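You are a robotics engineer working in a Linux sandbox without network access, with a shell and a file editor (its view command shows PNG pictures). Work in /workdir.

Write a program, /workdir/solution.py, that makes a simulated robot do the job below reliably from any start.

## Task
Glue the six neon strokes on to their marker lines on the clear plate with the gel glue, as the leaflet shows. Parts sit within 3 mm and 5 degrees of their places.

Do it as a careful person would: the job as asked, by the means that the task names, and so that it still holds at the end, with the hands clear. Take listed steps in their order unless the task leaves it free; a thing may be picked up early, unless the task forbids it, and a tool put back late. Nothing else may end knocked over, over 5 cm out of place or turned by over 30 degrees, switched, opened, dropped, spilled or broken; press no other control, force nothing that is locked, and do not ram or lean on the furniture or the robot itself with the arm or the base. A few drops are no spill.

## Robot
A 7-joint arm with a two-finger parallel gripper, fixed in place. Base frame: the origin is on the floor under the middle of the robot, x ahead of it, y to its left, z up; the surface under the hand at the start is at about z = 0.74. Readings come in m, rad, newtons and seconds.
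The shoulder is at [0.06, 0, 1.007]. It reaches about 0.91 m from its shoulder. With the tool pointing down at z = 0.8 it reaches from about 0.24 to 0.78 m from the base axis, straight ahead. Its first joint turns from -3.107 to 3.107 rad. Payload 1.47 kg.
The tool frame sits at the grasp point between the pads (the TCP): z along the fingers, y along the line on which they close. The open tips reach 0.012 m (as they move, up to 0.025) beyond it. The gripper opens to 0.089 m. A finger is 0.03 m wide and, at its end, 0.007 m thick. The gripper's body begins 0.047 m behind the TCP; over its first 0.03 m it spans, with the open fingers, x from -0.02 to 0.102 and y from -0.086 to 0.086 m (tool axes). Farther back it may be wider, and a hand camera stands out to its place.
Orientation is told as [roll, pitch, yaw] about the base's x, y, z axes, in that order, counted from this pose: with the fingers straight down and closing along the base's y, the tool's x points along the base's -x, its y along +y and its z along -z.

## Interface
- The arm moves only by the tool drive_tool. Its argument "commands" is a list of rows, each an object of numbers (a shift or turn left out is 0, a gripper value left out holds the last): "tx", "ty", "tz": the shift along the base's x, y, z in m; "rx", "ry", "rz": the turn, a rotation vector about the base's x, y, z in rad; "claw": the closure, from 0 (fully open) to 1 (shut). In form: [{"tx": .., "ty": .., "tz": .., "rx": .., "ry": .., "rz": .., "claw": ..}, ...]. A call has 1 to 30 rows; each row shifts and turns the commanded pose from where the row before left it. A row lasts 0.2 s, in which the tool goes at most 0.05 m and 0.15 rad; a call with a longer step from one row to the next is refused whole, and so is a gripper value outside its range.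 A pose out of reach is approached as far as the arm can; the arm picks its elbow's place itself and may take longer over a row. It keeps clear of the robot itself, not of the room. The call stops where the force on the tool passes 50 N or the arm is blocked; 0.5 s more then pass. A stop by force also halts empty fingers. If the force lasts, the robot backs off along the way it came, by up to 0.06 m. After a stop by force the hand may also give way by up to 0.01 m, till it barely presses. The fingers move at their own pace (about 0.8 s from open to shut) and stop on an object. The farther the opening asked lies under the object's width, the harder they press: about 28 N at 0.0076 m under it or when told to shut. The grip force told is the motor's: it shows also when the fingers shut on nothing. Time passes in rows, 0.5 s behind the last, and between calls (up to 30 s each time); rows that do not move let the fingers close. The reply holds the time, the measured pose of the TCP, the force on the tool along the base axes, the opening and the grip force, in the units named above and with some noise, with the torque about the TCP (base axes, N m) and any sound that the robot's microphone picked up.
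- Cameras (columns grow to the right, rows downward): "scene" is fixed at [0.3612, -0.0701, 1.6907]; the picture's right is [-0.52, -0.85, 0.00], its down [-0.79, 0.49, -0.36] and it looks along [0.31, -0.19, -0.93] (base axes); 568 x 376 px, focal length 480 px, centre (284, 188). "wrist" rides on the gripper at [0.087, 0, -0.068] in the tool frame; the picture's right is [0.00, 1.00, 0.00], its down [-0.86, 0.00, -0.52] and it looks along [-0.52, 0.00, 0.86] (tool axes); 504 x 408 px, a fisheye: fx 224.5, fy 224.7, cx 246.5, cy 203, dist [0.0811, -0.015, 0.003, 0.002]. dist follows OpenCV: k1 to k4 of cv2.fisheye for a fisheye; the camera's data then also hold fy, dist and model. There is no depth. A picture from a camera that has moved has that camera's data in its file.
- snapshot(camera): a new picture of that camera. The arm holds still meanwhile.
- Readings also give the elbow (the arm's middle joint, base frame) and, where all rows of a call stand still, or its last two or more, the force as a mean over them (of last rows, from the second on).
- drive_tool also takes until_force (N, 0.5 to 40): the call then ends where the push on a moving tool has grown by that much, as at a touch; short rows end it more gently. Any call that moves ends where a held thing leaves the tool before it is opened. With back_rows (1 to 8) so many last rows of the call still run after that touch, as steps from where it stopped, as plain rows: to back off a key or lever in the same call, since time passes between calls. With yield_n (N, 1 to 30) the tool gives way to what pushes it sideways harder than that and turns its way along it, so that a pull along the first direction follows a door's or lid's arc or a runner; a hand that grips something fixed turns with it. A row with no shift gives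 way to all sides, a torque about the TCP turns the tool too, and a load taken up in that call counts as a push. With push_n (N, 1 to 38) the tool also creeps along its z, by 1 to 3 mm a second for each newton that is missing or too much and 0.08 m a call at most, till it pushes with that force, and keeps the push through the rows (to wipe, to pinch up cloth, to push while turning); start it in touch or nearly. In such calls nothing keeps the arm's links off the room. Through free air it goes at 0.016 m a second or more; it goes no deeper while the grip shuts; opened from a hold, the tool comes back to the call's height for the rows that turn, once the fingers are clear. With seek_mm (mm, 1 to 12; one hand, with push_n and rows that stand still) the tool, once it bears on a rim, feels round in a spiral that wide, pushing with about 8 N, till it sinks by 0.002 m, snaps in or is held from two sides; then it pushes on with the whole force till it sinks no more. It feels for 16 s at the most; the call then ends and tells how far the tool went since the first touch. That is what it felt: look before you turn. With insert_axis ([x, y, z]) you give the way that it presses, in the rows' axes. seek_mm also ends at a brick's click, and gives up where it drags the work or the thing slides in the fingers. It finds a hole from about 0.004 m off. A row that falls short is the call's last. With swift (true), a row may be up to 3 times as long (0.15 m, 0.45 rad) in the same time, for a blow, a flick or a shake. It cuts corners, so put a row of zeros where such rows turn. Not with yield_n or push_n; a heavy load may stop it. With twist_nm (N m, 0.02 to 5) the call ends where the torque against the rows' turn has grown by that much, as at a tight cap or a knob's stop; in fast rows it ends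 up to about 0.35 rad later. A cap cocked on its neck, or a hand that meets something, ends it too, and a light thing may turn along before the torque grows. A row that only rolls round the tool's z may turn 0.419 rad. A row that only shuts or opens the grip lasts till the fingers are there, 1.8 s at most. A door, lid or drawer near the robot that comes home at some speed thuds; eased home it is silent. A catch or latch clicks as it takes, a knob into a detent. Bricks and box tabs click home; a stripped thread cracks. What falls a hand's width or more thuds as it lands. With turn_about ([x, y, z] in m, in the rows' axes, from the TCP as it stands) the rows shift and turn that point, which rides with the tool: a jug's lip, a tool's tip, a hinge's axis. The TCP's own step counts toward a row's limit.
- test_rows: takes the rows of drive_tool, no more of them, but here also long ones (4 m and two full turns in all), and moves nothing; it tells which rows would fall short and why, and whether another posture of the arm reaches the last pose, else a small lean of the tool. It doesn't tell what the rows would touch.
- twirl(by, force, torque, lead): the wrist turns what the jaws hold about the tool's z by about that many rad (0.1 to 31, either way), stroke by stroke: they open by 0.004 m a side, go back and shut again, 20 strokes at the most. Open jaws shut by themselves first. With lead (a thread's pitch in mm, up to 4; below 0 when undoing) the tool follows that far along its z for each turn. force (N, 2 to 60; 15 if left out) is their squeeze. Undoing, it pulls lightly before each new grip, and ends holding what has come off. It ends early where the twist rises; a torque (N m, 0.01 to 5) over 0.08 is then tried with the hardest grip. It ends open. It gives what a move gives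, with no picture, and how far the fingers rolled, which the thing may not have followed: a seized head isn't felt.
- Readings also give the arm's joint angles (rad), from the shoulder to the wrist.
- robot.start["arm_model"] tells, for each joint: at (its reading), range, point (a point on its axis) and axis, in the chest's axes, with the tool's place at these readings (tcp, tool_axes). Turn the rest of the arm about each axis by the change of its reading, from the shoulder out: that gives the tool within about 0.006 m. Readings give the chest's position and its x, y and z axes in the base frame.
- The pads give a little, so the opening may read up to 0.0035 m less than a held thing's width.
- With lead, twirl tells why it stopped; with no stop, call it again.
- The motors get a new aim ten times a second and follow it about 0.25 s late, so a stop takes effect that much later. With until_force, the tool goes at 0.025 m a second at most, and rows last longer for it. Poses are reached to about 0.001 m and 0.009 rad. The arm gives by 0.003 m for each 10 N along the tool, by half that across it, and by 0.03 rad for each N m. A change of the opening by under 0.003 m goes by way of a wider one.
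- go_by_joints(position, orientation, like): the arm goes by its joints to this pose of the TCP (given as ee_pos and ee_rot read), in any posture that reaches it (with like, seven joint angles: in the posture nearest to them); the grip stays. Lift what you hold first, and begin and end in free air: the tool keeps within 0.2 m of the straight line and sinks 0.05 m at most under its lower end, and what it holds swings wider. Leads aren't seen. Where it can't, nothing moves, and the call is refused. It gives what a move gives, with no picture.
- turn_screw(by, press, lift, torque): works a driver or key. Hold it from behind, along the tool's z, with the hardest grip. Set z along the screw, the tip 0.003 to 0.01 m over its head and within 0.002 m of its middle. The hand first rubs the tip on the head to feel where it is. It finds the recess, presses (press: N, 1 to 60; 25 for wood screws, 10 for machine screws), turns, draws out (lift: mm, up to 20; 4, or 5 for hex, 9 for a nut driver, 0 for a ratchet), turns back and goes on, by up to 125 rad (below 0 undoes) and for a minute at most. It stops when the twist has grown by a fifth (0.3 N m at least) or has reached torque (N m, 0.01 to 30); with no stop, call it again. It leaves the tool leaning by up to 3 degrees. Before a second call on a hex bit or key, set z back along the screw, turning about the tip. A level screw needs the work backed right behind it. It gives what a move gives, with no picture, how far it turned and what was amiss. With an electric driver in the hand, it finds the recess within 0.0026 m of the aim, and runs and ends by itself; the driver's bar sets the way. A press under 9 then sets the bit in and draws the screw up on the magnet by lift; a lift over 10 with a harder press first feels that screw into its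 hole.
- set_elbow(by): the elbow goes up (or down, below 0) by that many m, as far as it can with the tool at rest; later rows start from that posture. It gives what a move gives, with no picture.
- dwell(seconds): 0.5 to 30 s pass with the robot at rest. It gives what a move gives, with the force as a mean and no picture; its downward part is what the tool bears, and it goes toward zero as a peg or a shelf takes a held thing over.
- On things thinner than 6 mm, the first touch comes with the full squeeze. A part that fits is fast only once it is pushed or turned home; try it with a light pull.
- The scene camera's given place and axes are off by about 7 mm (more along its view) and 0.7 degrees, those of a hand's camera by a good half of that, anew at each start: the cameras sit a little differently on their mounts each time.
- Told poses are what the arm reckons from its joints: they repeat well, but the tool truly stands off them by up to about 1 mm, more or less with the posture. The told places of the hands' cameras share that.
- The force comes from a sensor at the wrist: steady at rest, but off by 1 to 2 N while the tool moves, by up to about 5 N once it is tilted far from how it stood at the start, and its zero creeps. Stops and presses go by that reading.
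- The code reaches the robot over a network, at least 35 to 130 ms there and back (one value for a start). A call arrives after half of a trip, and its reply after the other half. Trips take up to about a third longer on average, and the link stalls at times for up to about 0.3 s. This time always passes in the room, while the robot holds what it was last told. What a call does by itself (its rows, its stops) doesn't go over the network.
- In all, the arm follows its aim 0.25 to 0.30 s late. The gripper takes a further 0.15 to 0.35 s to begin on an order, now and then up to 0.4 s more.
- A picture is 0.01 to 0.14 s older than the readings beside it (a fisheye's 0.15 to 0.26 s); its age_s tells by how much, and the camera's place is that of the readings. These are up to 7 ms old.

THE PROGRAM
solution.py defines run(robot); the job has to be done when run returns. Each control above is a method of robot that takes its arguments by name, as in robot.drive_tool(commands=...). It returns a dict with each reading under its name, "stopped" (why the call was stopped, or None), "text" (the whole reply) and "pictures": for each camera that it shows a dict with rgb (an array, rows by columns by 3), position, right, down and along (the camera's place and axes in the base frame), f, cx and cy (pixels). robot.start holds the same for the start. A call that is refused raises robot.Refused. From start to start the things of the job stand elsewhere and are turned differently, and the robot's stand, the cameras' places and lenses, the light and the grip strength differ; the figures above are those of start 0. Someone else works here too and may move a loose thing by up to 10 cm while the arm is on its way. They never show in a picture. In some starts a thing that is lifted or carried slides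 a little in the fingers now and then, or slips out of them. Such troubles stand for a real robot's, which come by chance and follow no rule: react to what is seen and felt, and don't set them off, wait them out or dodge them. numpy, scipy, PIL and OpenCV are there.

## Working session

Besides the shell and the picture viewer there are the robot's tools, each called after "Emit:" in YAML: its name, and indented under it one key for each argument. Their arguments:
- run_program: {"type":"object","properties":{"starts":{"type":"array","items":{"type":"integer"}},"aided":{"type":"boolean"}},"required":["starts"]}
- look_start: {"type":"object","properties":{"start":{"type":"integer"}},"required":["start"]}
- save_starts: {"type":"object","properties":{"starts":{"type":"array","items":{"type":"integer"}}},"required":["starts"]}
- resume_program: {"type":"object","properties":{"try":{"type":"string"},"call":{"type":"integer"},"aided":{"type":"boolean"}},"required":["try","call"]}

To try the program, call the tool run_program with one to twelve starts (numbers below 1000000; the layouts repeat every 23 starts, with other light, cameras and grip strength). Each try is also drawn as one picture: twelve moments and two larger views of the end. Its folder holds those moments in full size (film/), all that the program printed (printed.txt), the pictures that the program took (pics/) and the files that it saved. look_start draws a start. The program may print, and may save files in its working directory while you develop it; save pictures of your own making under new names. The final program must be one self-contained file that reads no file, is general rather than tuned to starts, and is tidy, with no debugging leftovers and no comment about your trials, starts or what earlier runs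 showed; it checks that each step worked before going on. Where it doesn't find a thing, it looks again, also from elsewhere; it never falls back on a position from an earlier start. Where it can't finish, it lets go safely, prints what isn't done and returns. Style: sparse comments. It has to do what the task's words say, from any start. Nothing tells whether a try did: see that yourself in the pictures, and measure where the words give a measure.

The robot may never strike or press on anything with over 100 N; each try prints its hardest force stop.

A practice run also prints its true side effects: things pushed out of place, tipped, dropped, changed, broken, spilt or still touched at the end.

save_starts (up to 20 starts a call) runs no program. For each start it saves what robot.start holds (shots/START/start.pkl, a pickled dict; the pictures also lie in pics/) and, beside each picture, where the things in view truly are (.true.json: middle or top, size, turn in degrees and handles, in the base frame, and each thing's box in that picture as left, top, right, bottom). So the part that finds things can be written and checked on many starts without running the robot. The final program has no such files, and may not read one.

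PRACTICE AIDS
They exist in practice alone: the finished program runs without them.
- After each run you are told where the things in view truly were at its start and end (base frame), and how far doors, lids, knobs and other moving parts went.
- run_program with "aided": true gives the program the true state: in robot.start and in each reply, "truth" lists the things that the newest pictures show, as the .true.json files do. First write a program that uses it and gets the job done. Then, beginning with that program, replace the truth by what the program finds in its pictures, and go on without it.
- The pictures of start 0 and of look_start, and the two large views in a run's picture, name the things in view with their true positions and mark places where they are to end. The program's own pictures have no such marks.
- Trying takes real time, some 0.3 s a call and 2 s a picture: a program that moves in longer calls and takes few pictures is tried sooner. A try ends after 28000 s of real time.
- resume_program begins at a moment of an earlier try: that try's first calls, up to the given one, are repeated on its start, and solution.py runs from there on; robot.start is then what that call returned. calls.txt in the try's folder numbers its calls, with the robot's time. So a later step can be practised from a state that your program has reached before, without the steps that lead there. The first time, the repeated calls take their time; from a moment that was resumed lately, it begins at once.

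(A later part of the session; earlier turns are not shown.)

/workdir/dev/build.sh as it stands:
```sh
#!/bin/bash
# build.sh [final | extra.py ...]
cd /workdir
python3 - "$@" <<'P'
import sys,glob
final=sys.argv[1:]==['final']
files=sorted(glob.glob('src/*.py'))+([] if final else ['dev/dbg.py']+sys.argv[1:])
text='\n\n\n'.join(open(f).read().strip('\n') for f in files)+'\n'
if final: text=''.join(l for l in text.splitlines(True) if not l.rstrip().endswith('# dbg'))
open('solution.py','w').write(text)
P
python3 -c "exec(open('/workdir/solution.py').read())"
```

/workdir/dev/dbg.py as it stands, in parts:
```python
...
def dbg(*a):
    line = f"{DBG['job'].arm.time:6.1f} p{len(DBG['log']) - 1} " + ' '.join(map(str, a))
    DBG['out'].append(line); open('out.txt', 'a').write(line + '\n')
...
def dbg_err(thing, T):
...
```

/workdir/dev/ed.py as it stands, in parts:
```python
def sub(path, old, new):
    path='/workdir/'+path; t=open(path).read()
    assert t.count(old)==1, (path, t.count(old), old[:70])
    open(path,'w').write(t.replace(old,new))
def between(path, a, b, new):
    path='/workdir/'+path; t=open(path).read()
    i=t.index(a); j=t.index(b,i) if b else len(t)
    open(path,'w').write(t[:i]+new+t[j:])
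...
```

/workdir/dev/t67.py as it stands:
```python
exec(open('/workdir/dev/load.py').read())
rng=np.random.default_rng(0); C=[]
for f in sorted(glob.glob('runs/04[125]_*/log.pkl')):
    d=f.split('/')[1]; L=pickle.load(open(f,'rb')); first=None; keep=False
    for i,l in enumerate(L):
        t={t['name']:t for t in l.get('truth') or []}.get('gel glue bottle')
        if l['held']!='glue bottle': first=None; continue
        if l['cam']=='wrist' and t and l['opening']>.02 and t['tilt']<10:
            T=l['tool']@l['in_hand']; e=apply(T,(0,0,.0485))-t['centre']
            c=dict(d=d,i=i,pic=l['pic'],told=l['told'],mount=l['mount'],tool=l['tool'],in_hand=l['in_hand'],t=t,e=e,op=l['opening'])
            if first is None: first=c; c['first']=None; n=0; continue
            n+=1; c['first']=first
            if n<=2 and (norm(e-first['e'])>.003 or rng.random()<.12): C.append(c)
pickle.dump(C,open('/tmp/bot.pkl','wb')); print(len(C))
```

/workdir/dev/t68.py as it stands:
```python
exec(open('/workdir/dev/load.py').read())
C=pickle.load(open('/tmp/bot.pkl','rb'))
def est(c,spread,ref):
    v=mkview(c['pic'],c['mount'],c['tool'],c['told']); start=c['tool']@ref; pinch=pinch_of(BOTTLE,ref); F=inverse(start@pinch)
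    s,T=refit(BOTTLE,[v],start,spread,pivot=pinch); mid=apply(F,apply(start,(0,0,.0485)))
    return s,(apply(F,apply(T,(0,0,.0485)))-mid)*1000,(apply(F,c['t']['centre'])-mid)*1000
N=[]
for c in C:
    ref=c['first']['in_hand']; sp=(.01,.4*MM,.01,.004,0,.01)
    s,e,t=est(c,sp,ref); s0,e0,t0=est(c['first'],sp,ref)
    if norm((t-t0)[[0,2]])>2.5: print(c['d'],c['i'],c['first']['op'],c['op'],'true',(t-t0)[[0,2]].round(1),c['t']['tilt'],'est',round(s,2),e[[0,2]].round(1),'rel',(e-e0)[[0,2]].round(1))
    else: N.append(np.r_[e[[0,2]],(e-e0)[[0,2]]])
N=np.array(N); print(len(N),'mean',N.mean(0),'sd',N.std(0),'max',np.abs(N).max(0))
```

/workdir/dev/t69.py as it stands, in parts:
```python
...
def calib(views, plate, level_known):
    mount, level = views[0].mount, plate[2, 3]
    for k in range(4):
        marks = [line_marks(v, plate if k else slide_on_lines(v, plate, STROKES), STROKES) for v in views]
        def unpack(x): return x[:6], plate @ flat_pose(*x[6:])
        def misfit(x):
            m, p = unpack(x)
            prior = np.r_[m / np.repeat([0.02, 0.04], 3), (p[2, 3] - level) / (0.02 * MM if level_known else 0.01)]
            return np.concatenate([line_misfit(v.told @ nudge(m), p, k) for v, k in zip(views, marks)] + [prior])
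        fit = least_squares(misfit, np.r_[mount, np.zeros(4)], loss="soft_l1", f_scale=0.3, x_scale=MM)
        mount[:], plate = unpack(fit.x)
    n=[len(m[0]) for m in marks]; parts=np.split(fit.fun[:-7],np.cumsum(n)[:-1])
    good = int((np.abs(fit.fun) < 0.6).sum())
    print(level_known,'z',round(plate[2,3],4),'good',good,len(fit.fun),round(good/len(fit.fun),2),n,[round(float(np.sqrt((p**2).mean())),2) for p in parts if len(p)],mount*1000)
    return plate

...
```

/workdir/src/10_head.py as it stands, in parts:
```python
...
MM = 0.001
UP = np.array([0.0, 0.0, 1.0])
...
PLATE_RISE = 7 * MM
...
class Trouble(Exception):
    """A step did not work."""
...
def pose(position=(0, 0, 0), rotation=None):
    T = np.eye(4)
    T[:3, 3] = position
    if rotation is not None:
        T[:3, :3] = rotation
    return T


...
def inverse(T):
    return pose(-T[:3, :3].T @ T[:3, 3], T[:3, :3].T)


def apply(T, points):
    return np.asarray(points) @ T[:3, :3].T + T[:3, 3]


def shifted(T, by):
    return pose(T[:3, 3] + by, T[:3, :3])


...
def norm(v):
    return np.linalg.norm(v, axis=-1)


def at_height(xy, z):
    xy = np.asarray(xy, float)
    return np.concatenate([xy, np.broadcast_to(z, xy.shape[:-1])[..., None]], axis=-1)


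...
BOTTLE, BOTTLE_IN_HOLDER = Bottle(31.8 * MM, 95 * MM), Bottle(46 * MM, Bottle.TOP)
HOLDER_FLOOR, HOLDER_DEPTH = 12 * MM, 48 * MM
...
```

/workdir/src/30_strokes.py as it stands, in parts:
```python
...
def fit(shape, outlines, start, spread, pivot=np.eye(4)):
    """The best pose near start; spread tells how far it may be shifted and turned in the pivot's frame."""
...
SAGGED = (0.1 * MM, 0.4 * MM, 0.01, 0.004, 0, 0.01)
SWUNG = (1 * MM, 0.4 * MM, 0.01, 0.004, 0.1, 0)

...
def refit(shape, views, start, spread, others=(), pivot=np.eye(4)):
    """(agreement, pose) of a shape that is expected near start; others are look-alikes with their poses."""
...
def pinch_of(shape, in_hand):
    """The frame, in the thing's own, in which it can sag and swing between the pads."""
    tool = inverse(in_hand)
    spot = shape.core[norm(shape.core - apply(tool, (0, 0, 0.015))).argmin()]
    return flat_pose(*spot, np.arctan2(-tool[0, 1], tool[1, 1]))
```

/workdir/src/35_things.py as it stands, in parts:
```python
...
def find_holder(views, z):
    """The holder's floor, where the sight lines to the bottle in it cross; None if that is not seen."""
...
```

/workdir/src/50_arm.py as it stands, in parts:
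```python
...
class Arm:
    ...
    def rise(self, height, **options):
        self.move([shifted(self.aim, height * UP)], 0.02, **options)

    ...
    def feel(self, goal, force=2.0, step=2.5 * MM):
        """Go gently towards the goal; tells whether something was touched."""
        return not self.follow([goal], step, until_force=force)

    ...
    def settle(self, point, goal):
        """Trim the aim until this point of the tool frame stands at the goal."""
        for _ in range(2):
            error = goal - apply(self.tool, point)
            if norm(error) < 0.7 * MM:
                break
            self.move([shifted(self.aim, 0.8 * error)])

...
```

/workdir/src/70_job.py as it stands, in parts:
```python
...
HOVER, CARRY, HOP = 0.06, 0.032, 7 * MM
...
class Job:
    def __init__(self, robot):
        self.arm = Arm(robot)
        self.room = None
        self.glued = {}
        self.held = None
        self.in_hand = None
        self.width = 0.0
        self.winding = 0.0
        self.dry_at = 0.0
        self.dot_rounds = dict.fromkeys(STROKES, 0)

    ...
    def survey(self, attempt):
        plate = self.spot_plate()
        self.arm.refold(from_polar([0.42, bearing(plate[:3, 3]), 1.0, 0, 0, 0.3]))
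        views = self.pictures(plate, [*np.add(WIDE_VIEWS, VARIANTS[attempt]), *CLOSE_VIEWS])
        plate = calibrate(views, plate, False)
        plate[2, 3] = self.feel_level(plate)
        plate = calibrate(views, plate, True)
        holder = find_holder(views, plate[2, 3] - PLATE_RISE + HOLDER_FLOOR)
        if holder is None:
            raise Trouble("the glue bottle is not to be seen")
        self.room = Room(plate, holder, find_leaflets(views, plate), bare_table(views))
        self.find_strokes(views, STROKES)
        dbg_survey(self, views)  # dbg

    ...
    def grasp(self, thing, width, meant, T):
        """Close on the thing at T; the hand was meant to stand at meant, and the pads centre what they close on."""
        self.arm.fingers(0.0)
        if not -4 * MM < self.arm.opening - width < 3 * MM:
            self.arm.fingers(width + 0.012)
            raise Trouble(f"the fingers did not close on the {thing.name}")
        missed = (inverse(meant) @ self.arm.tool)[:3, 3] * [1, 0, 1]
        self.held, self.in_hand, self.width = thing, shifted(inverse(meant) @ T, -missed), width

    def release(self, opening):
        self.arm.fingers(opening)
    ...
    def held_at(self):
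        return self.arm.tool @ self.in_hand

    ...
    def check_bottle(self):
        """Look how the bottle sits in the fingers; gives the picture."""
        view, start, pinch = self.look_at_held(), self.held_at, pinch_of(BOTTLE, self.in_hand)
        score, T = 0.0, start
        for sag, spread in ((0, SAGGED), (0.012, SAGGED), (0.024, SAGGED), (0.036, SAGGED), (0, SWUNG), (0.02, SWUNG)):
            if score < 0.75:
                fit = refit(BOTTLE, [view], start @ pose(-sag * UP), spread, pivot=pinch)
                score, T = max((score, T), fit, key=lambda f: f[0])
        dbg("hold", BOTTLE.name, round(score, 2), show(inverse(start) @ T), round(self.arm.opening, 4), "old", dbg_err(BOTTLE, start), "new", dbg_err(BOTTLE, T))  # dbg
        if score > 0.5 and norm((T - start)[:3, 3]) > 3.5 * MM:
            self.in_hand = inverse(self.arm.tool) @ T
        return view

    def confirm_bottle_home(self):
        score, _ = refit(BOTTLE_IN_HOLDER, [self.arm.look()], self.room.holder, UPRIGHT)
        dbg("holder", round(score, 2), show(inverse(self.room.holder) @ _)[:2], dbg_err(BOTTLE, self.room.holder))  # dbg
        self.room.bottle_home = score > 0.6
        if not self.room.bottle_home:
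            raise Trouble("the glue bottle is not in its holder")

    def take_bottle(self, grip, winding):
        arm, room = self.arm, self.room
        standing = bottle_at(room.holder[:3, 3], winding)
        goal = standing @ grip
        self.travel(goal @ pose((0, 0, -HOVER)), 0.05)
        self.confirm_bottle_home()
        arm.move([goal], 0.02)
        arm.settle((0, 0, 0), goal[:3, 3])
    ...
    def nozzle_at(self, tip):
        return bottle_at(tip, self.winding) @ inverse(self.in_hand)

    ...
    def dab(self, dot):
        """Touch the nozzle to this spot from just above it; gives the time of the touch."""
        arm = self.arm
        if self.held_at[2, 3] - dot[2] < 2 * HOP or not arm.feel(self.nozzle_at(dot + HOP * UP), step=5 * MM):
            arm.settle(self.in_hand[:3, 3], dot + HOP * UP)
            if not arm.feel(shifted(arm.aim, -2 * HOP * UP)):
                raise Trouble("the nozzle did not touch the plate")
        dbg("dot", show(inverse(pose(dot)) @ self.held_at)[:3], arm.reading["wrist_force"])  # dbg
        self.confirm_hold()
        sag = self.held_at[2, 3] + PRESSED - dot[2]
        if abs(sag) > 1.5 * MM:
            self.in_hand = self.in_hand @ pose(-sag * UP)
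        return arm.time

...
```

```bash
cd /workdir; ls /tmp/bot.pkl || python3 dev/t67.py; python3 dev/t68.py; grep -n "hold \|gripped\|dot \|TROUBLE\|dots seen\|returned\|sought" runs/045_start138/out.txt | cut -c1-170 | sed -n '22,75p'
```

```text
/tmp/bot.pkl
041_start111 23 0.0256 0.0256 true [-0.7 -4. ] 0 est 0.88 [ 4. -6.] rel [ 3.6 -5.8]
041_start111 53 0.0256 0.0256 true [  1.2 -24.7] 3 est 0.75 [  2.9 -26.4] rel [  1.9 -25.8]
041_start117 13 0.0257 0.0257 true [ 0.7 -3.8] 0 est 0.83 [ 1.6 -3.5] rel [ 0.9 -3.4]
041_start119 105 0.0256 0.0256 true [-0.2 -3.5] 0 est 0.92 [ 0.7 -3.4] rel [ 0.7 -3.9]
042_start124 74 0.0257 0.0257 true [ 0.6 -3.5] 0 est 0.93 [ 0.  -3.8] rel [ 0.  -3.7]
042_start126 57 0.0257 0.0257 true [-0.6 -3.1] 0 est 0.89 [ 2.4 -4.2] rel [ 1.7 -4. ]
042_start128 33 0.0256 0.0256 true [-0.3 -3.1] 0 est 0.91 [ 0.6 -6.2] rel [ 1.  -4.4]
042_start128 43 0.0256 0.0256 true [ 0.2 -3.1] 0 est 0.93 [ 0.4 -3. ] rel [ 1.5 -3.8]
045_start135 40 0.0257 0.0257 true [  0.3 -33.3] 1 est 0.98 [ -5.3 -27.6] rel [ -5.3 -28. ]
045_start137 130 0.0256 0.0256 true [-0.1 -6.1] 0 est 0.75 [ 1.6 -6.8] rel [ 0.5 -6.6]
045_start138 51 0.026 0.0256 true [-4.9 -0. ] 3 est 0.98 [-8.1  2.4] rel [-5.5  0.1]
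045_start138 71 0.026 0.0256 true [-4.  -0.2] 2 est 0.98 [-9.3  2.7] rel [-4.7  0.1]
045_start138 72 0.026 0.0256 true [-5.  -0.4] 2 est 0.98 [-9.3  2.8] rel [-4.7  0.1]
045_start138 81 0.026 0.0256 true [-3.7 -0.3] 1 est 0.98 [-7.6  2.3] rel [-3.  -0.2]
045_start138 82 0.026 0.0256 true [-3.9 -0.6] 1 est 0.97 [-7.9  2.3] rel [-3.3 -0.1]
045_start138 92 0.026 0.0256 true [-4.5 -0.4] 1 est 0.99 [-9.5  2.7] rel [-5.6  0.2]
045_start138 152 0.0256 0.0256 true [-0.1 -2.6] 1 est 0.97 [-2.9 -0.5] rel [-0.1 -3.1]
64 mean [-0.24 -0.5  -0.02 -0.12] sd [1.56 1.91 0.68 0.53] max [6.22 6.34 1.87 3.35]
57: 294.9 p53 returned [ 0.5 -1.  14. ] [0.8, -0.2, 0.4]
58: 301.1 p53 sought [ 2.8 -2.6  0.6] stopped in row 3: it sank and bears again, or is held from two sides; the commanded pose is now the measured one
60: 303.6 p54 TROUBLE the glue dots do not show on the line | -2.293] elbow: [0.255, -0.191, 1.1249] joints allow a turn about the tool's z of: [6.109, -0.698] chest posi
63: 323.7 p58 gripped [ 0.8 -0.3  0.1 -0.3 -0.1 -0.2] [0.5, 0.0, 0.1]
64: 325.1 p59 hold glue bottle 0.85 [-0.1 -0.4  1.6 -0.2 -0.   0. ] 0.026 old err [ 0.4 -1.  -0.2] tilt 1 new err [ 0.1 -1.2  1.4] tilt 1
66: 330.4 p60 hold glue bottle 0.82 [-0.1 -0.1  1.7 -0.   0.   0. ] 0.026 old err [-0.2 -0.1  0.1] tilt 0 new err [-0.3 -0.1  1.8] tilt 0
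68: 335.7 p60 dot [-0.2 -0.1  0.5] [0.4, 0.2, 0.6]
69: 339.0 p60 dot [-0.5  0.3  0.5] [0.5, 0.0, 0.3]
70: 343.9 p60 dot [ 0.1 -0.3  0.4] [0.5, 0.2, 0.0]
71: 345.5 p61 hold glue bottle 0.82 [-0.1 -0.   1.8  0.  -0.   0. ] 0.026 old err [ 0.7 -0.2 -0.2] tilt 1 new err [ 0.6 -0.1  1.6] tilt 1
72: 345.5 p61 dots seen 3 of 3
74: 348.6 p62 hold glue bottle 0.82 [-0.1 -0.5  1.7 -0.2 -0.  -0. ] 0.026 old err [ 0.1 -1.2 -0.7] tilt 1 new err [-0.3 -1.4  1. ] tilt 1
75: 350.5 p63 hold glue bottle 0.79 [-0.  -0.4  1.7  0.  -0.  -0. ] 0.026 old err [ 0.  -1.3 -0.8] tilt 1 new err [-0.3 -1.5  0.9] tilt 1
76: 354.5 p63 returned [ 0.8 -0.3  0.2] [0.4, 0.2, 0.4]
92: 426.2 p69 gripped [ 0.2  0.1 -0.3 -0.3  0.1  0. ] [0.4, 0.3, 0.0]
93: 427.6 p70 hold glue bottle 0.91 [-0.1 -0.6  1.9 -0.3  0.  -0. ] 0.026 old err [-0.2 -0.3 -0.6] tilt 0 new err [-0.5 -0.5  1.3] tilt 0
95: 432.6 p71 hold glue bottle 0.88 [-0.1 -0.1 -1.5 -0.1 -0.   0. ] 0.0256 old err [ 3.  -2.8 -0.4] tilt 2 new err [ 3.  -2.7 -1.9] tilt 2
97: 438.1 p71 dot [ 0.8 -0.7 -0.1] [0.6, 0.2, 0.5]
98: 442.6 p71 dot [-0.1  0.9  0.2] [0.5, 0.1, 0.3]
99: 447.1 p71 dot [0.8 0.2 0.1] [0.6, 0.2, 0.6]
100: 448.8 p72 hold glue bottle 0.89 [-0.  -0.1 -1.5 -0.1  0.   0. ] 0.0256 old err [ 4.2 -3.  -0.2] tilt 2 new err [ 4.1 -3.  -1.7] tilt 2
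101: 448.8 p72 dots seen 0 of 3
103: 452.1 p73 hold glue bottle 0.89 [-0.1 -0.7 -1.4 -0.4 -0.   0. ] 0.0256 old err [ 2.6 -4.2 -0.4] tilt 2 new err [ 2.3 -4.4 -1.8] tilt 2
104: 454.2 p74 hold glue bottle 0.87 [-0.1 -0.4 -1.4 -0.2 -0.   0. ] 0.0256 old err [ 3.3 -4.3 -0.3] tilt 2 new err [ 3.  -4.4 -1.7] tilt 2
105: 457.7 p74 returned [ 0.7 -0.2 13.8] [1.1, -0.4, 0.6]
106: 468.5 p74 sought [ 2.4 -3.8  0.2] stopped in row 3: it sank and bears again, or is held from two sides; the commanded pose is now the measured one
108: 471.1 p75 TROUBLE the glue dots do not show on the line | 2.442] elbow: [0.269, -0.1638, 1.1419] joints allow a turn about the tool's z of: [6.283, -0.698] chest pos
111: 489.4 p79 gripped [ 0.1  0.   0.2 -0.3  0.2 -0.1] [0.5, 0.2, -0.1]
112: 490.7 p80 hold glue bottle 0.85 [-0.1 -0.3  1.8 -0.4  0.  -0. ] 0.026 old err [ 0.3 -0.7 -0.8] tilt 0 new err [ 0.3 -0.7  1. ] tilt 0
114: 495.8 p81 hold glue bottle 0.82 [-0.1  0.1 -1.1  0.  -0.   0. ] 0.0256 old err [ 4.1 -1.  -0.5] tilt 1 new err [ 4.1 -1.  -1.6] tilt 1
116: 499.7 p81 dot [ 0.3 -0.4  0.3] [0.3, 0.1, 0.2]
117: 504.3 p81 dot [ 0.4 -1.3  0.3] [0.5, 0.2, 0.3]
118: 508.2 p81 dot [ 0.1 -0.9  0.2] [0.7, 0.1, -0.1]
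119: 509.9 p82 hold glue bottle 0.88 [-0.   0.1 -1.2  0.  -0.   0. ] 0.0256 old err [ 4.3 -1.5 -0.2] tilt 1 new err [ 4.3 -1.4 -1.4] tilt 1
120: 509.9 p82 dots seen 0 of 3
122: 513.4 p83 hold glue bottle 0.87 [-0.1 -0.4 -1.5 -0.3 -0.   0. ] 0.0256 old err [ 3.4 -2.2 -0.5] tilt 1 new err [ 3.3 -2.3 -2. ] tilt 1
123: 515.4 p84 hold glue bottle 0.91 [-0.1 -0.  -1.6 -0.1  0.   0. ] 0.0256 old err [ 4.3 -2.7 -0.5] tilt 1 new err [ 4.3 -2.7 -2.1] tilt 1
124: 518.9 p84 returned [ 0.1  0.1 14. ] [0.5, 0.4, 0.6]
125: 525.9 p84 sought [ 3.1 -2.5  0. ] stopped in row 3: it sank and bears again, or is held from two sides; the commanded pose is now the measured one
127: 528.3 p85 TROUBLE the glue dots do not show on the line |  2.318] elbow: [0.2949, -0.128, 1.137] joints allow a turn about the tool's z of: [0.698, -6.109] chest pos
130: 546.9 p89 gripped [-0.3 -0.4  0.3  0.   0.   0. ] [0.8, 0.4, -0.3]
131: 548.3 p90 hold glue bottle 0.91 [-0.  -0.6  1.9 -0.3 -0.   0. ] 0.026 old err [ 0.2  0.1 -0.7] tilt 0 new err [-0.2 -0.1  1.2] tilt 0
133: 553.4 p91 hold glue bottle 0.92 [-0.  -0.2 -0.8 -0.1  0.   0. ] 0.0256 old err [ 1.7 -1.5 -0.2] tilt 1 new err [ 1.6 -1.6 -1. ] tilt 1
135: 558.0 p91 dot [ 0.6 -0.7  0.1] [0.8, 0.4, 0.1]
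136: 561.8 p91 dot [ 0.5 -0.   0.1] [0.7, 0.5, 0.3]
137: 564.7 p91 dot [-0.   0.4  0. ] [0.6, 0.4, 0.6]
138: 566.3 p92 hold glue bottle 0.89 [-0.1 -0.2 -1.5 -0.1 -0.   0. ] 0.0256 old err [ 3.5 -2.9 -0.3] tilt 1 new err [ 3.4 -3.  -1.8] tilt 1
139: 566.3 p92 dots seen 3 of 3
141: 569.5 p93 hold glue bottle 0.85 [-0.  -0.7 -1.3 -0.4  0.   0. ] 0.0256 old err [ 2.3 -3.2 -1. ] tilt 1 new err [ 2.  -3.4 -2.3] tilt 1
142: 571.5 p94 hold glue bottle 0.84 [-0.1 -0.7 -1.2 -0.3  0.   0. ] 0.0256 old err [ 3.3 -3.5 -0.2] tilt 1 new err [ 2.9 -3.7 -1.4] tilt 1
143: 574.3 p94 returned [ 0.4 -0.2 13.8] [0.7, 0.1, 0.4]
144: 581.5 p94 sought [ 2.8 -4.3 -0.2] stopped in row 3: it sank and bears again, or is held from two sides; the commanded pose is now the measured one
146: 583.9 p95 TROUBLE the glue bottle is not in its holder | -2.442] elbow: [0.2709, -0.16, 1.1431] joints allow a turn about the tool's z of: [6.283, -0.698] chest posi
149: 626.4 p104 gripped [-0.3  0.2  0.1  0.1 -0.1 -0. ] [0.6, 0.3, 0.3]
```

```bash
cd /workdir; cat src/60_room.py
```

```text
# ---------------------------------------------------------------- the room and the hand in it

PLATE_HALF = np.array([0.112, 0.117])
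HOLDER_WALL, HOLDER_FOOT = 22 * MM, 42 * MM
CLUTTER_HEIGHT = 30 * MM
FINGER_HALF = 15 * MM


def finger_reach(opening):
    return 0.025 - 0.013 * (max(opening - 0.015, 0) / (MAX_OPENING - 0.015)) ** 2


def box_points(x, y, z, step):
    sides = [np.linspace(a, b, int(np.ceil((b - a) / step)) + 1) for a, b in (x, y, z)]
    p = np.stack(np.meshgrid(*sides), axis=-1).reshape(-1, 3)
    return p[np.any((p == p.min(0)) | (p == p.max(0)), axis=1)]


@lru_cache
def hand_points(opening):
    half, tip = opening / 2, finger_reach(opening)
    wing = max(0.065, half + 0.044)
    finger = np.vstack([box_points((-FINGER_HALF, FINGER_HALF), (half, half + 0.0065), (0, tip), 5 * MM),
                        box_points((-0.01, 0.01), (half, half + 0.013), (-0.012, tip - 0.011), 7 * MM),
                        box_points((-0.018, 0.018), (half, half + 0.02), (-0.042, -0.012), 0.015)])
    return np.vstack([finger, finger * [1, -1, 1],
                      box_points((-0.02, 0.02), (-wing, wing), (-0.077, -0.044), 0.012),
                      box_points((-0.035, 0.035), (-0.068, 0.068), (-0.12, -0.077), 0.02),
                      box_points((0.02, 0.104), (-0.03, 0.03), (-0.1, -0.047), 0.02),
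                      box_points((-0.055, 0.055), (-0.055, 0.055), (-0.32, -0.12), 0.04)])


class Room:
    """What stands where. things holds the poses of the strokes and of whatever has fallen."""

    def __init__(self, plate, holder, leaflets, bare):
        self.plate, self.holder, self.leaflets = plate, holder, leaflets
        self.things = {}
        self.bottle_home = True
        self.bare = bare
        self.to_clutter = None

    @property
    def table(self):
        return self.plate[2, 3] - PLATE_RISE

    def with_thing(self, shape, T):
        room = copy(self)
        room.things = {**self.things, shape: T}
        return room

    def others(self, shape):
        return [(s, T) for s, T in self.things.items() if s.name != shape.name]

    def forget(self, shape):
        self.things = dict(self.others(shape))

    def on_look_alike(self, shape, points):
        """Which points, seen from above, lie on another thing of the shape's colour."""
        hit = np.zeros(points.shape[:-1], bool)
        for other, T in self.others(shape):
            if other.colour == shape.colour:
                hit |= np.max(other.offsets((points[..., :2] - T[:2, 3]) @ T[:2, :2]), axis=0) < other.half + 5 * MM
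        return hit

    def by_the_plate(self, points, margin=0.0):
        return np.all(np.abs(apply(inverse(self.plate), points)[..., :2]) < PLATE_HALF + margin, axis=-1)

    def flat_on_table(self, shape):
        foot = apply(self.things[shape], shape.hull)
        return np.abs(foot[:, 2] - self.table).max() < 3 * MM and not self.by_the_plate(foot).any()

    def note_clutter(self):
        """Whatever is neither bare table nor one of the known things counts as low clutter."""
        grid = area_grid(CELL, self.table)
        known = self.by_the_plate(grid, CELL) | (norm(grid[..., :2] - self.holder[:2, 3]) < HOLDER_FOOT + 8 * MM)
        for shape, T in self.things.items():
            known |= shape.offsets(apply(inverse(T), grid)[..., :2])[0] < shape.half + 8 * MM
        self.bare |= known
        clutter = cv2.morphologyEx((~self.bare).astype(np.uint8), cv2.MORPH_OPEN, np.ones((3, 3), np.uint8))
        self.to_clutter = (cv2.distanceTransform(1 - clutter, cv2.DIST_L2, 5) - 1) * CELL

    def clearance(self, points, ignore=()):
        """The least room between these points and anything, beyond a margin that suits that thing."""
        h = points[:, 2] - self.table
        gaps = [h.min() - 1.2 * MM]
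        for leaflet in self.leaflets:
            p = apply(inverse(leaflet), points)
            face = (h * LEAFLET_SLOPE - p[:, 0]) / np.hypot(1, LEAFLET_SLOPE)
            gaps.append(np.max([face - 5 * MM, np.abs(p[:, 1]) - LEAFLET_WIDTH / 2 - 0.03,
                                h - LEAFLET_HEIGHT - 0.01], axis=0).min())
        aside = norm(points[:, :2] - self.holder[:2, 3])
        gaps.append(np.maximum(aside - HOLDER_WALL, h - HOLDER_FLOOR - HOLDER_DEPTH - 2 * MM).min())
        gaps.append(np.maximum(aside - HOLDER_FOOT, h - 8 * MM).min())
        if self.bottle_home and BOTTLE not in ignore:
            gaps.append(np.maximum(aside - 0.021, h - HOLDER_FLOOR - BOTTLE.TOP - 8 * MM).min())
        low, h = points[h < 0.06], h[h < 0.06]
        if len(low):
            outside = (np.abs(apply(inverse(self.plate), low)[:, :2]) - PLATE_HALF).max(1)
            gaps.append(np.maximum(outside, h - PLATE_RISE - 1.5 * MM).min())
            cells = ((low[:, :2] - AREA_LOW) / CELL).T
            gaps.append(np.maximum(map_coordinates(self.to_clutter, cells, order=1), h - CLUTTER_HEIGHT).min())
            for shape, T in self.things.items():
                p = apply(inverse(T), low)
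                p = p[norm(p) < 0.1]
                if shape not in ignore and len(p):
                    aside, beyond = shape.offsets(p[:, :2])
                    above = np.abs(p[:, 2] - shape.height / 2) - shape.height / 2
                    gaps.append(np.max([aside - shape.half, beyond, above], axis=0).min() - 1.5 * MM)
        return min(gaps)

    def allows(self, T, opening, ignore=(), rise=0.0, leeway=0.0):
        """Whether the hand can stand at T, and go straight up from there by rise."""
        top = shifted(T, rise * UP)
        if min(spare_reach(T), spare_reach(top)) < 0.012 or not 0.25 < to_polar(T)[5] < 2 * np.pi - 0.25:
            return False
        return all(self.clearance(apply(P, hand_points(opening)), ignore) >= -leeway for P in (T, top))


# ---------------------------------------------------------------- choosing grips

LEANS = (0, 0.15, 0.3, 0.45, 0.6, -0.15, -0.3, -0.45, -0.6)
ROLLS = (0.15, -0.15, 0.3, -0.3, 0.4, -0.4, 0.5, -0.5)
LIFT, RAKE_RISE, TURNING_ROOM = 0.04, 0.025, 0.036
BOTTLE_GRIP_HEIGHT, BOTTLE_LIFT = 0.084, 0.06


class Grip:
    """A way to hold a shape. Rolled, the hand takes it from the side and tips it part of the way into line."""

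    def __init__(self, shape, rank, flip, lean, roll=0.0):
        place, self.width = shape.holds[rank]
        self.shape, self.roll = shape, roll
        self.spread, self.slack = self.width + (0.009 if roll else 0.014), self.width + 0.005
        tip, slant, band = finger_reach(self.width), abs(lean), 5 * MM
        ahead = min(band / max(np.tan(slant), 1e-6), 2 * FINGER_HALF / np.cos(slant) - band * np.tan(slant))
        corner = -np.copysign((ahead - band * np.tan(slant)) / 2, lean)
        rise = min(shape.tip_rise, (4 - min(slant / 0.3, 1)) * MM)
        lowest = np.array([np.copysign(FINGER_HALF, lean), 0, tip])
        self.place = place @ flat_pose(0, 0, 0, flip)
        self.upright = hand((corner, 0, rise), 0, lean) @ pose(-lowest)
        self.cost = 0.25 * rank + 2.5 * slant + 6 * abs(roll)

    def rolled(self, T, roll, opening):
        if not roll:
            return T @ self.place @ self.upright
        middle = self.shape.height / 2 * UP
        tool = pose(middle, turn("x", roll)) @ pose(-middle) @ self.upright
        sunk = min(apply(tool, hand_points(opening))[:, 2].min() - 1.5 * MM, 0)
        return T @ self.place @ shifted(tool, -sunk * UP)

    def taking(self, T):
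        return self.rolled(T, self.roll, self.spread)

    def holding(self, T):
        """The tool's pose when it holds the shape standing at T."""
        return self.rolled(T, 0.65 * self.roll, self.slack)

    def can_take(self, room, T, leeway=0.0):
        return room.allows(self.taking(T), self.spread, [self.shape] if self.roll else [], LIFT, leeway)

    def can_leave(self, room, T):
        return room.allows(self.holding(T), self.slack, [self.shape], LIFT)


def grips(shape, leans=LEANS, rolls=(0.0,)):
    return sorted((Grip(shape, rank, flip, lean, roll) for rank in range(len(shape.holds))
                   for flip in (0, np.pi) for lean in leans for roll in rolls), key=lambda grip: grip.cost)


def placing_ways(room, stroke):
    """Each grip and home with which the stroke can be stood on its line, the best first."""
    T = room.things.get(stroke, room.plate)

    def cost(way):
        grip, home = way
        return grip.cost + 0.12 * abs(to_polar(grip.taking(T))[5] - to_polar(grip.holding(room.plate @ home))[5])

    return sorted(((grip, home) for grip in grips(stroke) for home in stroke.homes
                   if grip.can_leave(room, room.plate @ home)), key=cost)


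def free_spots(room, shape, near):
    """Bare places on the table in easy reach, the nearest first."""
    b = bearing(room.plate[:3, 3])
    spots = [from_polar([r, b + a, room.table, 0, 0, 1])[:3, 3]
             for r in np.arange(0.38, 0.65, 0.04) for a in np.arange(-1.04, 1.05, 0.08)]
    reach = norm(shape.spine).max() + 0.035
    disc = at_height(np.vstack([arc((0, 0), r, np.arange(0, 6.28, 0.2)) for r in np.arange(0, reach, 0.008)]), 4 * MM)
    spots.sort(key=lambda p: norm(p - near) + norm(p - room.plate[:3, 3]))
    return (p for p in spots if room.clearance(p + disc, [shape]) > 0)


def resting_place(room, shape, wanted, can_leave, near):
    """A pose on the table where the shape can be left and then taken with a wanted grip; None if there is none."""
    for spot in islice(free_spots(room, shape, near), 8):
        for yaw in np.radians([0, 30, -30, 60, -60, 90, -90, 120, -120, 150, -150, 180]):
            T = pose(spot, room.plate[:3, :3] @ turn("z", yaw))
            if can_leave(T) and (not wanted or any(g.can_take(room.with_thing(shape, T), T) for g in wanted)):
                return T
    return None


def staging_way(room, shape, wanted):
    """A grip that takes the shape as it lies, and a better place to leave it; None if there is none."""
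    T, choice = room.things[shape], grips(shape, rolls=(0.0, *ROLLS) if shape.height >= HEIGHT else (0.0,))
    for leeway in (0, 3 * MM, 7 * MM):
        for grip in islice((g for g in choice if g.can_take(room, T, leeway)), 4):
            rest = resting_place(room, shape, wanted, lambda R: grip.can_leave(room, R), T[:3, 3])
            if rest is not None:
                return grip, rest
    return None


def on_end(grip, spot, side):
    """A fallen stroke's pose on its cut end, and tool poses that go round it from its edges to its walls.

    The hand stays to one side of the arm's plane, where the wrist would flip."""
    fallen, axis = grip.shape, pose((0, 0, HALF_WIDTH))
    yaw = bearing(spot) + np.pi + 1.3 * side - grip.place[0, 0] * np.pi / 4
    T = pose(spot + fallen.length / 2 * UP, turn("z", yaw) @ turn("y", np.pi / 2) @ grip.place[:3, :3].T)
    return T @ inverse(axis), [T @ pose((0, -2.5 * MM * share, 0), turn("x", -share * np.pi / 2))
                               @ grip.taking(inverse(axis)) for share in np.linspace(0, 1, 13)]


def upending_ways(room, fallen):
    """Each grip, spot and side with which a fallen stroke can be stood on end and taken anew."""
    spots = (p for p in free_spots(room, fallen, room.things[fallen][:3, 3]) if norm(p[:2] - SHOULDER[:2]) > 0.45)
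    for spot in islice(spots, 16):
        for side in (1, -1):
            ways = [(grip, spot, side) for grip in grips(fallen, [0.6])
                    if all(room.allows(P, TURNING_ROOM, [fallen], LIFT) for P in on_end(grip, spot, side)[1][::6])]
            if len(ways) > 1:
                return ways[:2]
    raise Trouble(f"there is no room to stand the {fallen.name} up")


class Pinch(Grip):
    """A way to hold a tumbled stroke that lies at T. Closing fingers that are not square to it turn it into line."""

    def __init__(self, shape, width, T, square, tool):
        self.shape, self.width, self.spread, self.slack = shape, width, width + 0.012, width + 0.005
        self.open, self.closed, self.roll, self.cost = inverse(T) @ tool, inverse(T) @ square, 0.0, 0.0

    def taking(self, T):
        return T @ self.open

    def holding(self, T):
        return T @ self.closed


def pinches(room, shape, share):
    """Each pinch that can take the tumbled stroke as it lies, with the hand rolled by this share of its slant."""
    T = room.things[shape]
    for (place, width), side in product(shape.holds, (1, -1)):
        hold = T @ place
        x, y, z = side * hold[:3, 1]
        slant, yaw = np.arcsin(np.clip(z, -1, 1)), np.arctan2(-x, y)
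        frames = [pose(hold[:3, 3], turn("xz", (k * slant, yaw))) for k in (1, share)]
        for lean, spot in product((0.6, 0.3, 0, -0.3, -0.6), ((0, 8), (8, 8), (-8, 8), (10, 4), (-10, 4), (0, 4))):
            tool = hand((0, 0, 0), 0, lean) @ pose((spot[0] * MM, 0, spot[1] * MM - finger_reach(width)))
            grip = Pinch(shape, width, T, frames[0] @ tool, frames[1] @ tool)
            if abs(z) < 0.65 and grip.can_take(room, T) and room.allows(grip.taking(T), width, [shape]):
                yield grip


def turning_way(room, shape):
    """A pinch, and a pose to leave the tumbled stroke in, that bring it as near upright as one move can."""
    T, ways = room.things[shape], []
    for grip in list(pinches(room, shape, 1.0)) or pinches(room, shape, 0.0):
        pinch_axis = grip.holding(T)[:3, 1]
        axis = np.cross(pinch_axis, UP) if shape.straight else pinch_axis
        for axis in [np.cross(T[:3, 2], UP)] if tilt_of(T) < 2.6 else [axis, -axis]:
            for angle in np.arange(min(tilt_of(T), 1.6), -0.1, -0.1):
                R = pose(rotation=Rotation.from_rotvec(angle * axis / norm(axis)).as_matrix() @ T[:3, :3])
                R = shifted(R, -apply(R, shape.hull)[:, 2].min() * UP)
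                fall = max(2.5 * MM - apply(grip.holding(R), hand_points(grip.width))[:, 2].min(), 0)
                if fall < 0.012 and grip.holding(R)[2, 2] < -0.5:
                    cost = 30 * fall + 15 * apply(R, shape.core)[:, 2].mean() - angle
                    ways.append((cost, grip, shifted(R, fall * UP)))
                    break
    for _, grip, R in sorted(ways, key=lambda way: way[0])[:12]:
        def can_leave(S):
            return abs(grip.holding(S @ R)[:3, 2] @ outward(S[:3, 3])) < 0.4 and grip.can_leave(room, S @ R)

        rest = resting_place(room, shape, [], can_leave, T[:3, 3])
        if rest is not None:
            return grip, rest @ R
    return None


def raking_way(room, shape):
    """A tool pose with the shut fingertips behind a thing, and a shift that rakes the thing into the open."""
    core = apply(room.things[shape], shape.core)
    middle = core.mean(0)
    way = (next(free_spots(room, shape, middle), SHOULDER) - middle) * [1, 1, 0]
    spots = core[np.argsort(norm(core - middle))][::len(core) // 6]
    for rise, angle in product((3 * MM, shape.height - 4 * MM), (0, 0.4, -0.4, 0.8, -0.8, 1.2, -1.2, 1.6, -1.6)):
        ahead = turn("z", angle) @ way / norm(way)
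        gaps = [room.clearance(core + run * ahead, [shape]) for run in np.arange(0, 0.07, 0.01)]
        if min(gaps) < min(gaps[0], 2 * MM) - 0.5 * MM:
            continue
        for spot, behind, lean, winding in product(spots, (0.012, 0.02, 0.03), (0.3, 0.6, 0.9), (0, 0.6, -0.6)):
            tip = at_height(spot[:2], room.table + rise) - behind * ahead
            tool = hand(tip, bearing(tip) + np.pi + winding, -lean) @ pose((FINGER_HALF, 0, -finger_reach(0)))
            shift = (behind + 0.04) * ahead
            if room.allows(tool, 0.0, rise=RAKE_RISE) and room.allows(shifted(tool, shift), 0.0, [shape]):
                return tool, shift
    raise Trouble(f"the {shape.name} lies where the hand cannot get at it")


def uprighting_ways(room):
    """Each grip on the fallen bottle, and winding, with which it can be turned upright into its holder."""
    fallen = FALLEN[BOTTLE]
    return [(grip, winding) for grip in (Grip(fallen, 3, np.pi, lean) for lean in (-0.75, -0.65, -0.55))
            for winding in (0.3, -0.3, 0.6, -0.6)
            if room.allows(grip.holding(bottle_at(room.holder[:3, 3], winding) @ inverse(fallen.upright)), 0.05,
                           [fallen], BOTTLE_LIFT)]


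def bottle_ways(room, dots):
    """Hand poses, in the bottle's frame, and windings that reach the holder and all these dots."""
    for lean in np.arange(0.4, 0.95, 0.05):
        grip = hand((0, 0, BOTTLE_GRIP_HEIGHT), 0, lean)
        for winding in (0.3, -0.3, 0.6, -0.6):
            if all(room.allows(bottle_at(p, winding) @ grip, 0.05, [BOTTLE], rise)
                   for p, rise in [(room.holder[:3, 3], BOTTLE_LIFT)] + [(p, LIFT) for p in dots]):
                yield grip, winding


def bottle_at(tip, winding):
    return flat_pose(*tip, bearing(tip) + winding)
```

```bash
cd /workdir; cp -r src bak/src_1224_0300; python3 - <<'E'
exec(open('/workdir/dev/ed.py').read())
sub(V,'''    good = int((np.abs(fit.fun) < 0.6).sum())
    if good < 40 * len(views) or good < 0.75 * len(fit.fun):''','''    good = int((np.abs(fit.fun) < 1.0).sum())
    if good < 40 * len(views) or good < 0.75 * len(fit.fun):''')
sub(S,'''SWUNG = (''','''ROLLED = (0.01, 0.4 * MM, 0.01, 0.004, 0, 0.01)
SWUNG = (''')
sub(J,'''        self.in_hand = None
        self.width = 0.0
''','''        self.in_hand = None
        self.seen_in_hand = None
        self.surveyed = []
        self.width = 0.0
''')
sub(J,'''        holder = find_holder(views, plate[2, 3] - PLATE_RISE + HOLDER_FLOOR)
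''','''        self.surveyed += views
        holder = find_holder(self.surveyed, plate[2, 3] - PLATE_RISE + HOLDER_FLOOR)
''')
sub(J,'''        self.held, self.in_hand, self.width = thing, shifted(inverse(meant) @ T, -missed), width
''','''        self.held, self.in_hand, self.width = thing, shifted(inverse(meant) @ T, -missed), width
        self.seen_in_hand = None
''')
sub(J,'''            self.in_hand = inverse(self.arm.tool) @ T
        return view
''','''            self.in_hand = inverse(self.arm.tool) @ T
        self.track_roll(view)
        return view

    def track_roll(self, view):
        """A roll along the pads is nearly in the line of sight, so it is told by comparing pictures of one hold."""
        score, T = refit(BOTTLE, [view], self.held_at, ROLLED, pivot=pinch_of(BOTTLE, self.in_hand))
        seen = apply(inverse(self.arm.tool), T[:3, 3])
        if self.seen_in_hand is None:
            self.seen_in_hand = seen
        moved = (seen - self.seen_in_hand) @ self.in_hand[:3, :3]
        if score > 0.8 and norm(moved) > 2.5 * MM:
            self.seen_in_hand = seen
            if abs(moved[2]) < 1.5 * MM:
                self.in_hand = self.in_hand @ pose(at_height(moved[:2], 0))
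                dbg("ROLLED", moved * 1000, dbg_err(BOTTLE, self.held_at))  # dbg
''')
sub(J,"self.room.bottle_home = score > 0.6","self.room.bottle_home = score > 0.45")
between(J,"        if self.held_at[2, 3] - dot[2] < 2 * HOP or not","        dbg(\"dot\",",'''        if self.held_at[2, 3] - dot[2] > 2 * HOP and arm.feel(self.nozzle_at(dot + HOP * UP), step=5 * MM):
            dbg("EARLY touch", self.held_at[2, 3] - dot[2])  # dbg
            arm.rise(HOP)
        else:
            arm.settle(self.in_hand[:3, 3], dot + HOP * UP)
        if not arm.feel(shifted(arm.aim, (dot[2] - HOP - self.held_at[2, 3]) * UP)):
            raise Trouble("the nozzle did not touch the plate")
''')
E
cat dev/ed.py; grep -n -A18 "def dab" src/70_job.py
```

```text
def sub(path, old, new):
    path='/workdir/'+path; t=open(path).read()
    assert t.count(old)==1, (path, t.count(old), old[:70])
    open(path,'w').write(t.replace(old,new))
def between(path, a, b, new):
    path='/workdir/'+path; t=open(path).read()
    i=t.index(a); j=t.index(b,i) if b else len(t)
    open(path,'w').write(t[:i]+new+t[j:])
H,V,S,G,A,R,J=('src/'+n+'.py' for n in ('10_head','20_view','30_strokes','35_things','50_arm','60_room','70_job'))
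454:    def dab(self, dot):
455-        """Touch the nozzle to this spot from just above it; gives the time of the touch."""
456-        arm = self.arm
457-        if self.held_at[2, 3] - dot[2] > 2 * HOP and arm.feel(self.nozzle_at(dot + HOP * UP), step=5 * MM):
458-            dbg("EARLY touch", self.held_at[2, 3] - dot[2])  # dbg
459-            arm.rise(HOP)
460-        else:
461-            arm.settle(self.in_hand[:3, 3], dot + HOP * UP)
462-        if not arm.feel(shifted(arm.aim, (dot[2] - HOP - self.held_at[2, 3]) * UP)):
463-            raise Trouble("the nozzle did not touch the plate")
464-        dbg("dot", show(inverse(pose(dot)) @ self.held_at)[:3], arm.reading["wrist_force"])  # dbg
465-        self.confirm_hold()
466-        sag = self.held_at[2, 3] + PRESSED - dot[2]
467-        if abs(sag) > 1.5 * MM:
468-            self.in_hand = self.in_hand @ pose(-sag * UP)
469-        return arm.time
470-
471-    def dot_glue(self, stroke, next_winding):
472-        """Dot the stroke's line and put the bottle back; gives the time of the first dot."""
```

```bash
cd /workdir; dev/build.sh; cat dev/sum.py
```

```text
import sys,glob,re
for d in sorted(glob.glob(f'/workdir/runs/{int(sys.argv[1]):03d}_*'),key=lambda d:int(d.split('start')[1])):
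    if len(sys.argv)>2 and d.split('start')[1] not in sys.argv[2:]: continue
    print('#',d.split('/')[-1]); row=''; n=0; last=''
    for l in open(d+'/out.txt'):
        l=l.rstrip(); w=l.split()
        if len(w)<3 or not w[1].startswith('p'): continue
        k=w[2]; odd=False
        if k=='====':
            if row: print(row)
            row='  '+' '.join(w[3:5])[:10].ljust(11)
        elif k=='glue': row+=f' age {w[4]}'
        elif k=='off': row+=' '+re.sub(r' +',' ',l[l.index('off')+9:])
        elif k=='pull': row+=f' n{w[3]}'
        elif k=='route':
            if w[3]!='0' or w[4]!='0': row+=f' r{w[3]}/{w[4]}'
        elif k=='level': print('  level',w[3],w[5])
        elif k=='hold':
            e=re.search(r'old err \[(.*?)\]',l); m=re.search(r'\[(.*?)\]',l)
            odd=float(w[5])<.7 or abs(float(m[1].split()[2]))>3.4 or (e and max(abs(float(x)) for x in e[1].split())>2.9)
        elif k=='carry':
            e=re.search(r'err \[(.*?)\]',l); odd=int(re.search(r' (\d+) 0\.',l)[1])>60 or (e and max(abs(float(x)) for x in e[1].split())>2.4)
        elif k=='over': odd=float(re.search(r' (\d\.\d+) \[',l)[1])<.8
        elif k=='stands': odd=float(w[3])<.75
        elif k=='dots': odd=w[4]!=w[6]
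        elif k=='final':
            m=re.search(r' (\d\.\d+) \[(.*?)\](?: TRUE \[(.*?)\] (\S+) tilt (\d+))?',l); o=[float(x) for x in m[2].split()]; tr=[float(x) for x in (m[3] or '0 0 0').split()]; odd=float(m[1])<.7 or o[0]>2 or o[1]>2.5 or (tr[0]**2+tr[1]**2)**.5>2 or abs(tr[2])>1.5 or int(m[5] or 0)>1
        elif k=='survey': odd='found 6' not in l
        elif k=='cannot': row+=' refold'
        elif k=='sought': row+=' sought'
        elif k not in('holder','gripped','plate','dot','returned','took','down','facing','on','round'): odd=True
        if odd and l[12:60]!=last:
            last=l[12:60]
            n+=1
            if n<22: print('    !',re.sub(r' +',' ',l.split('|')[0])[:210])
    print(row)
```

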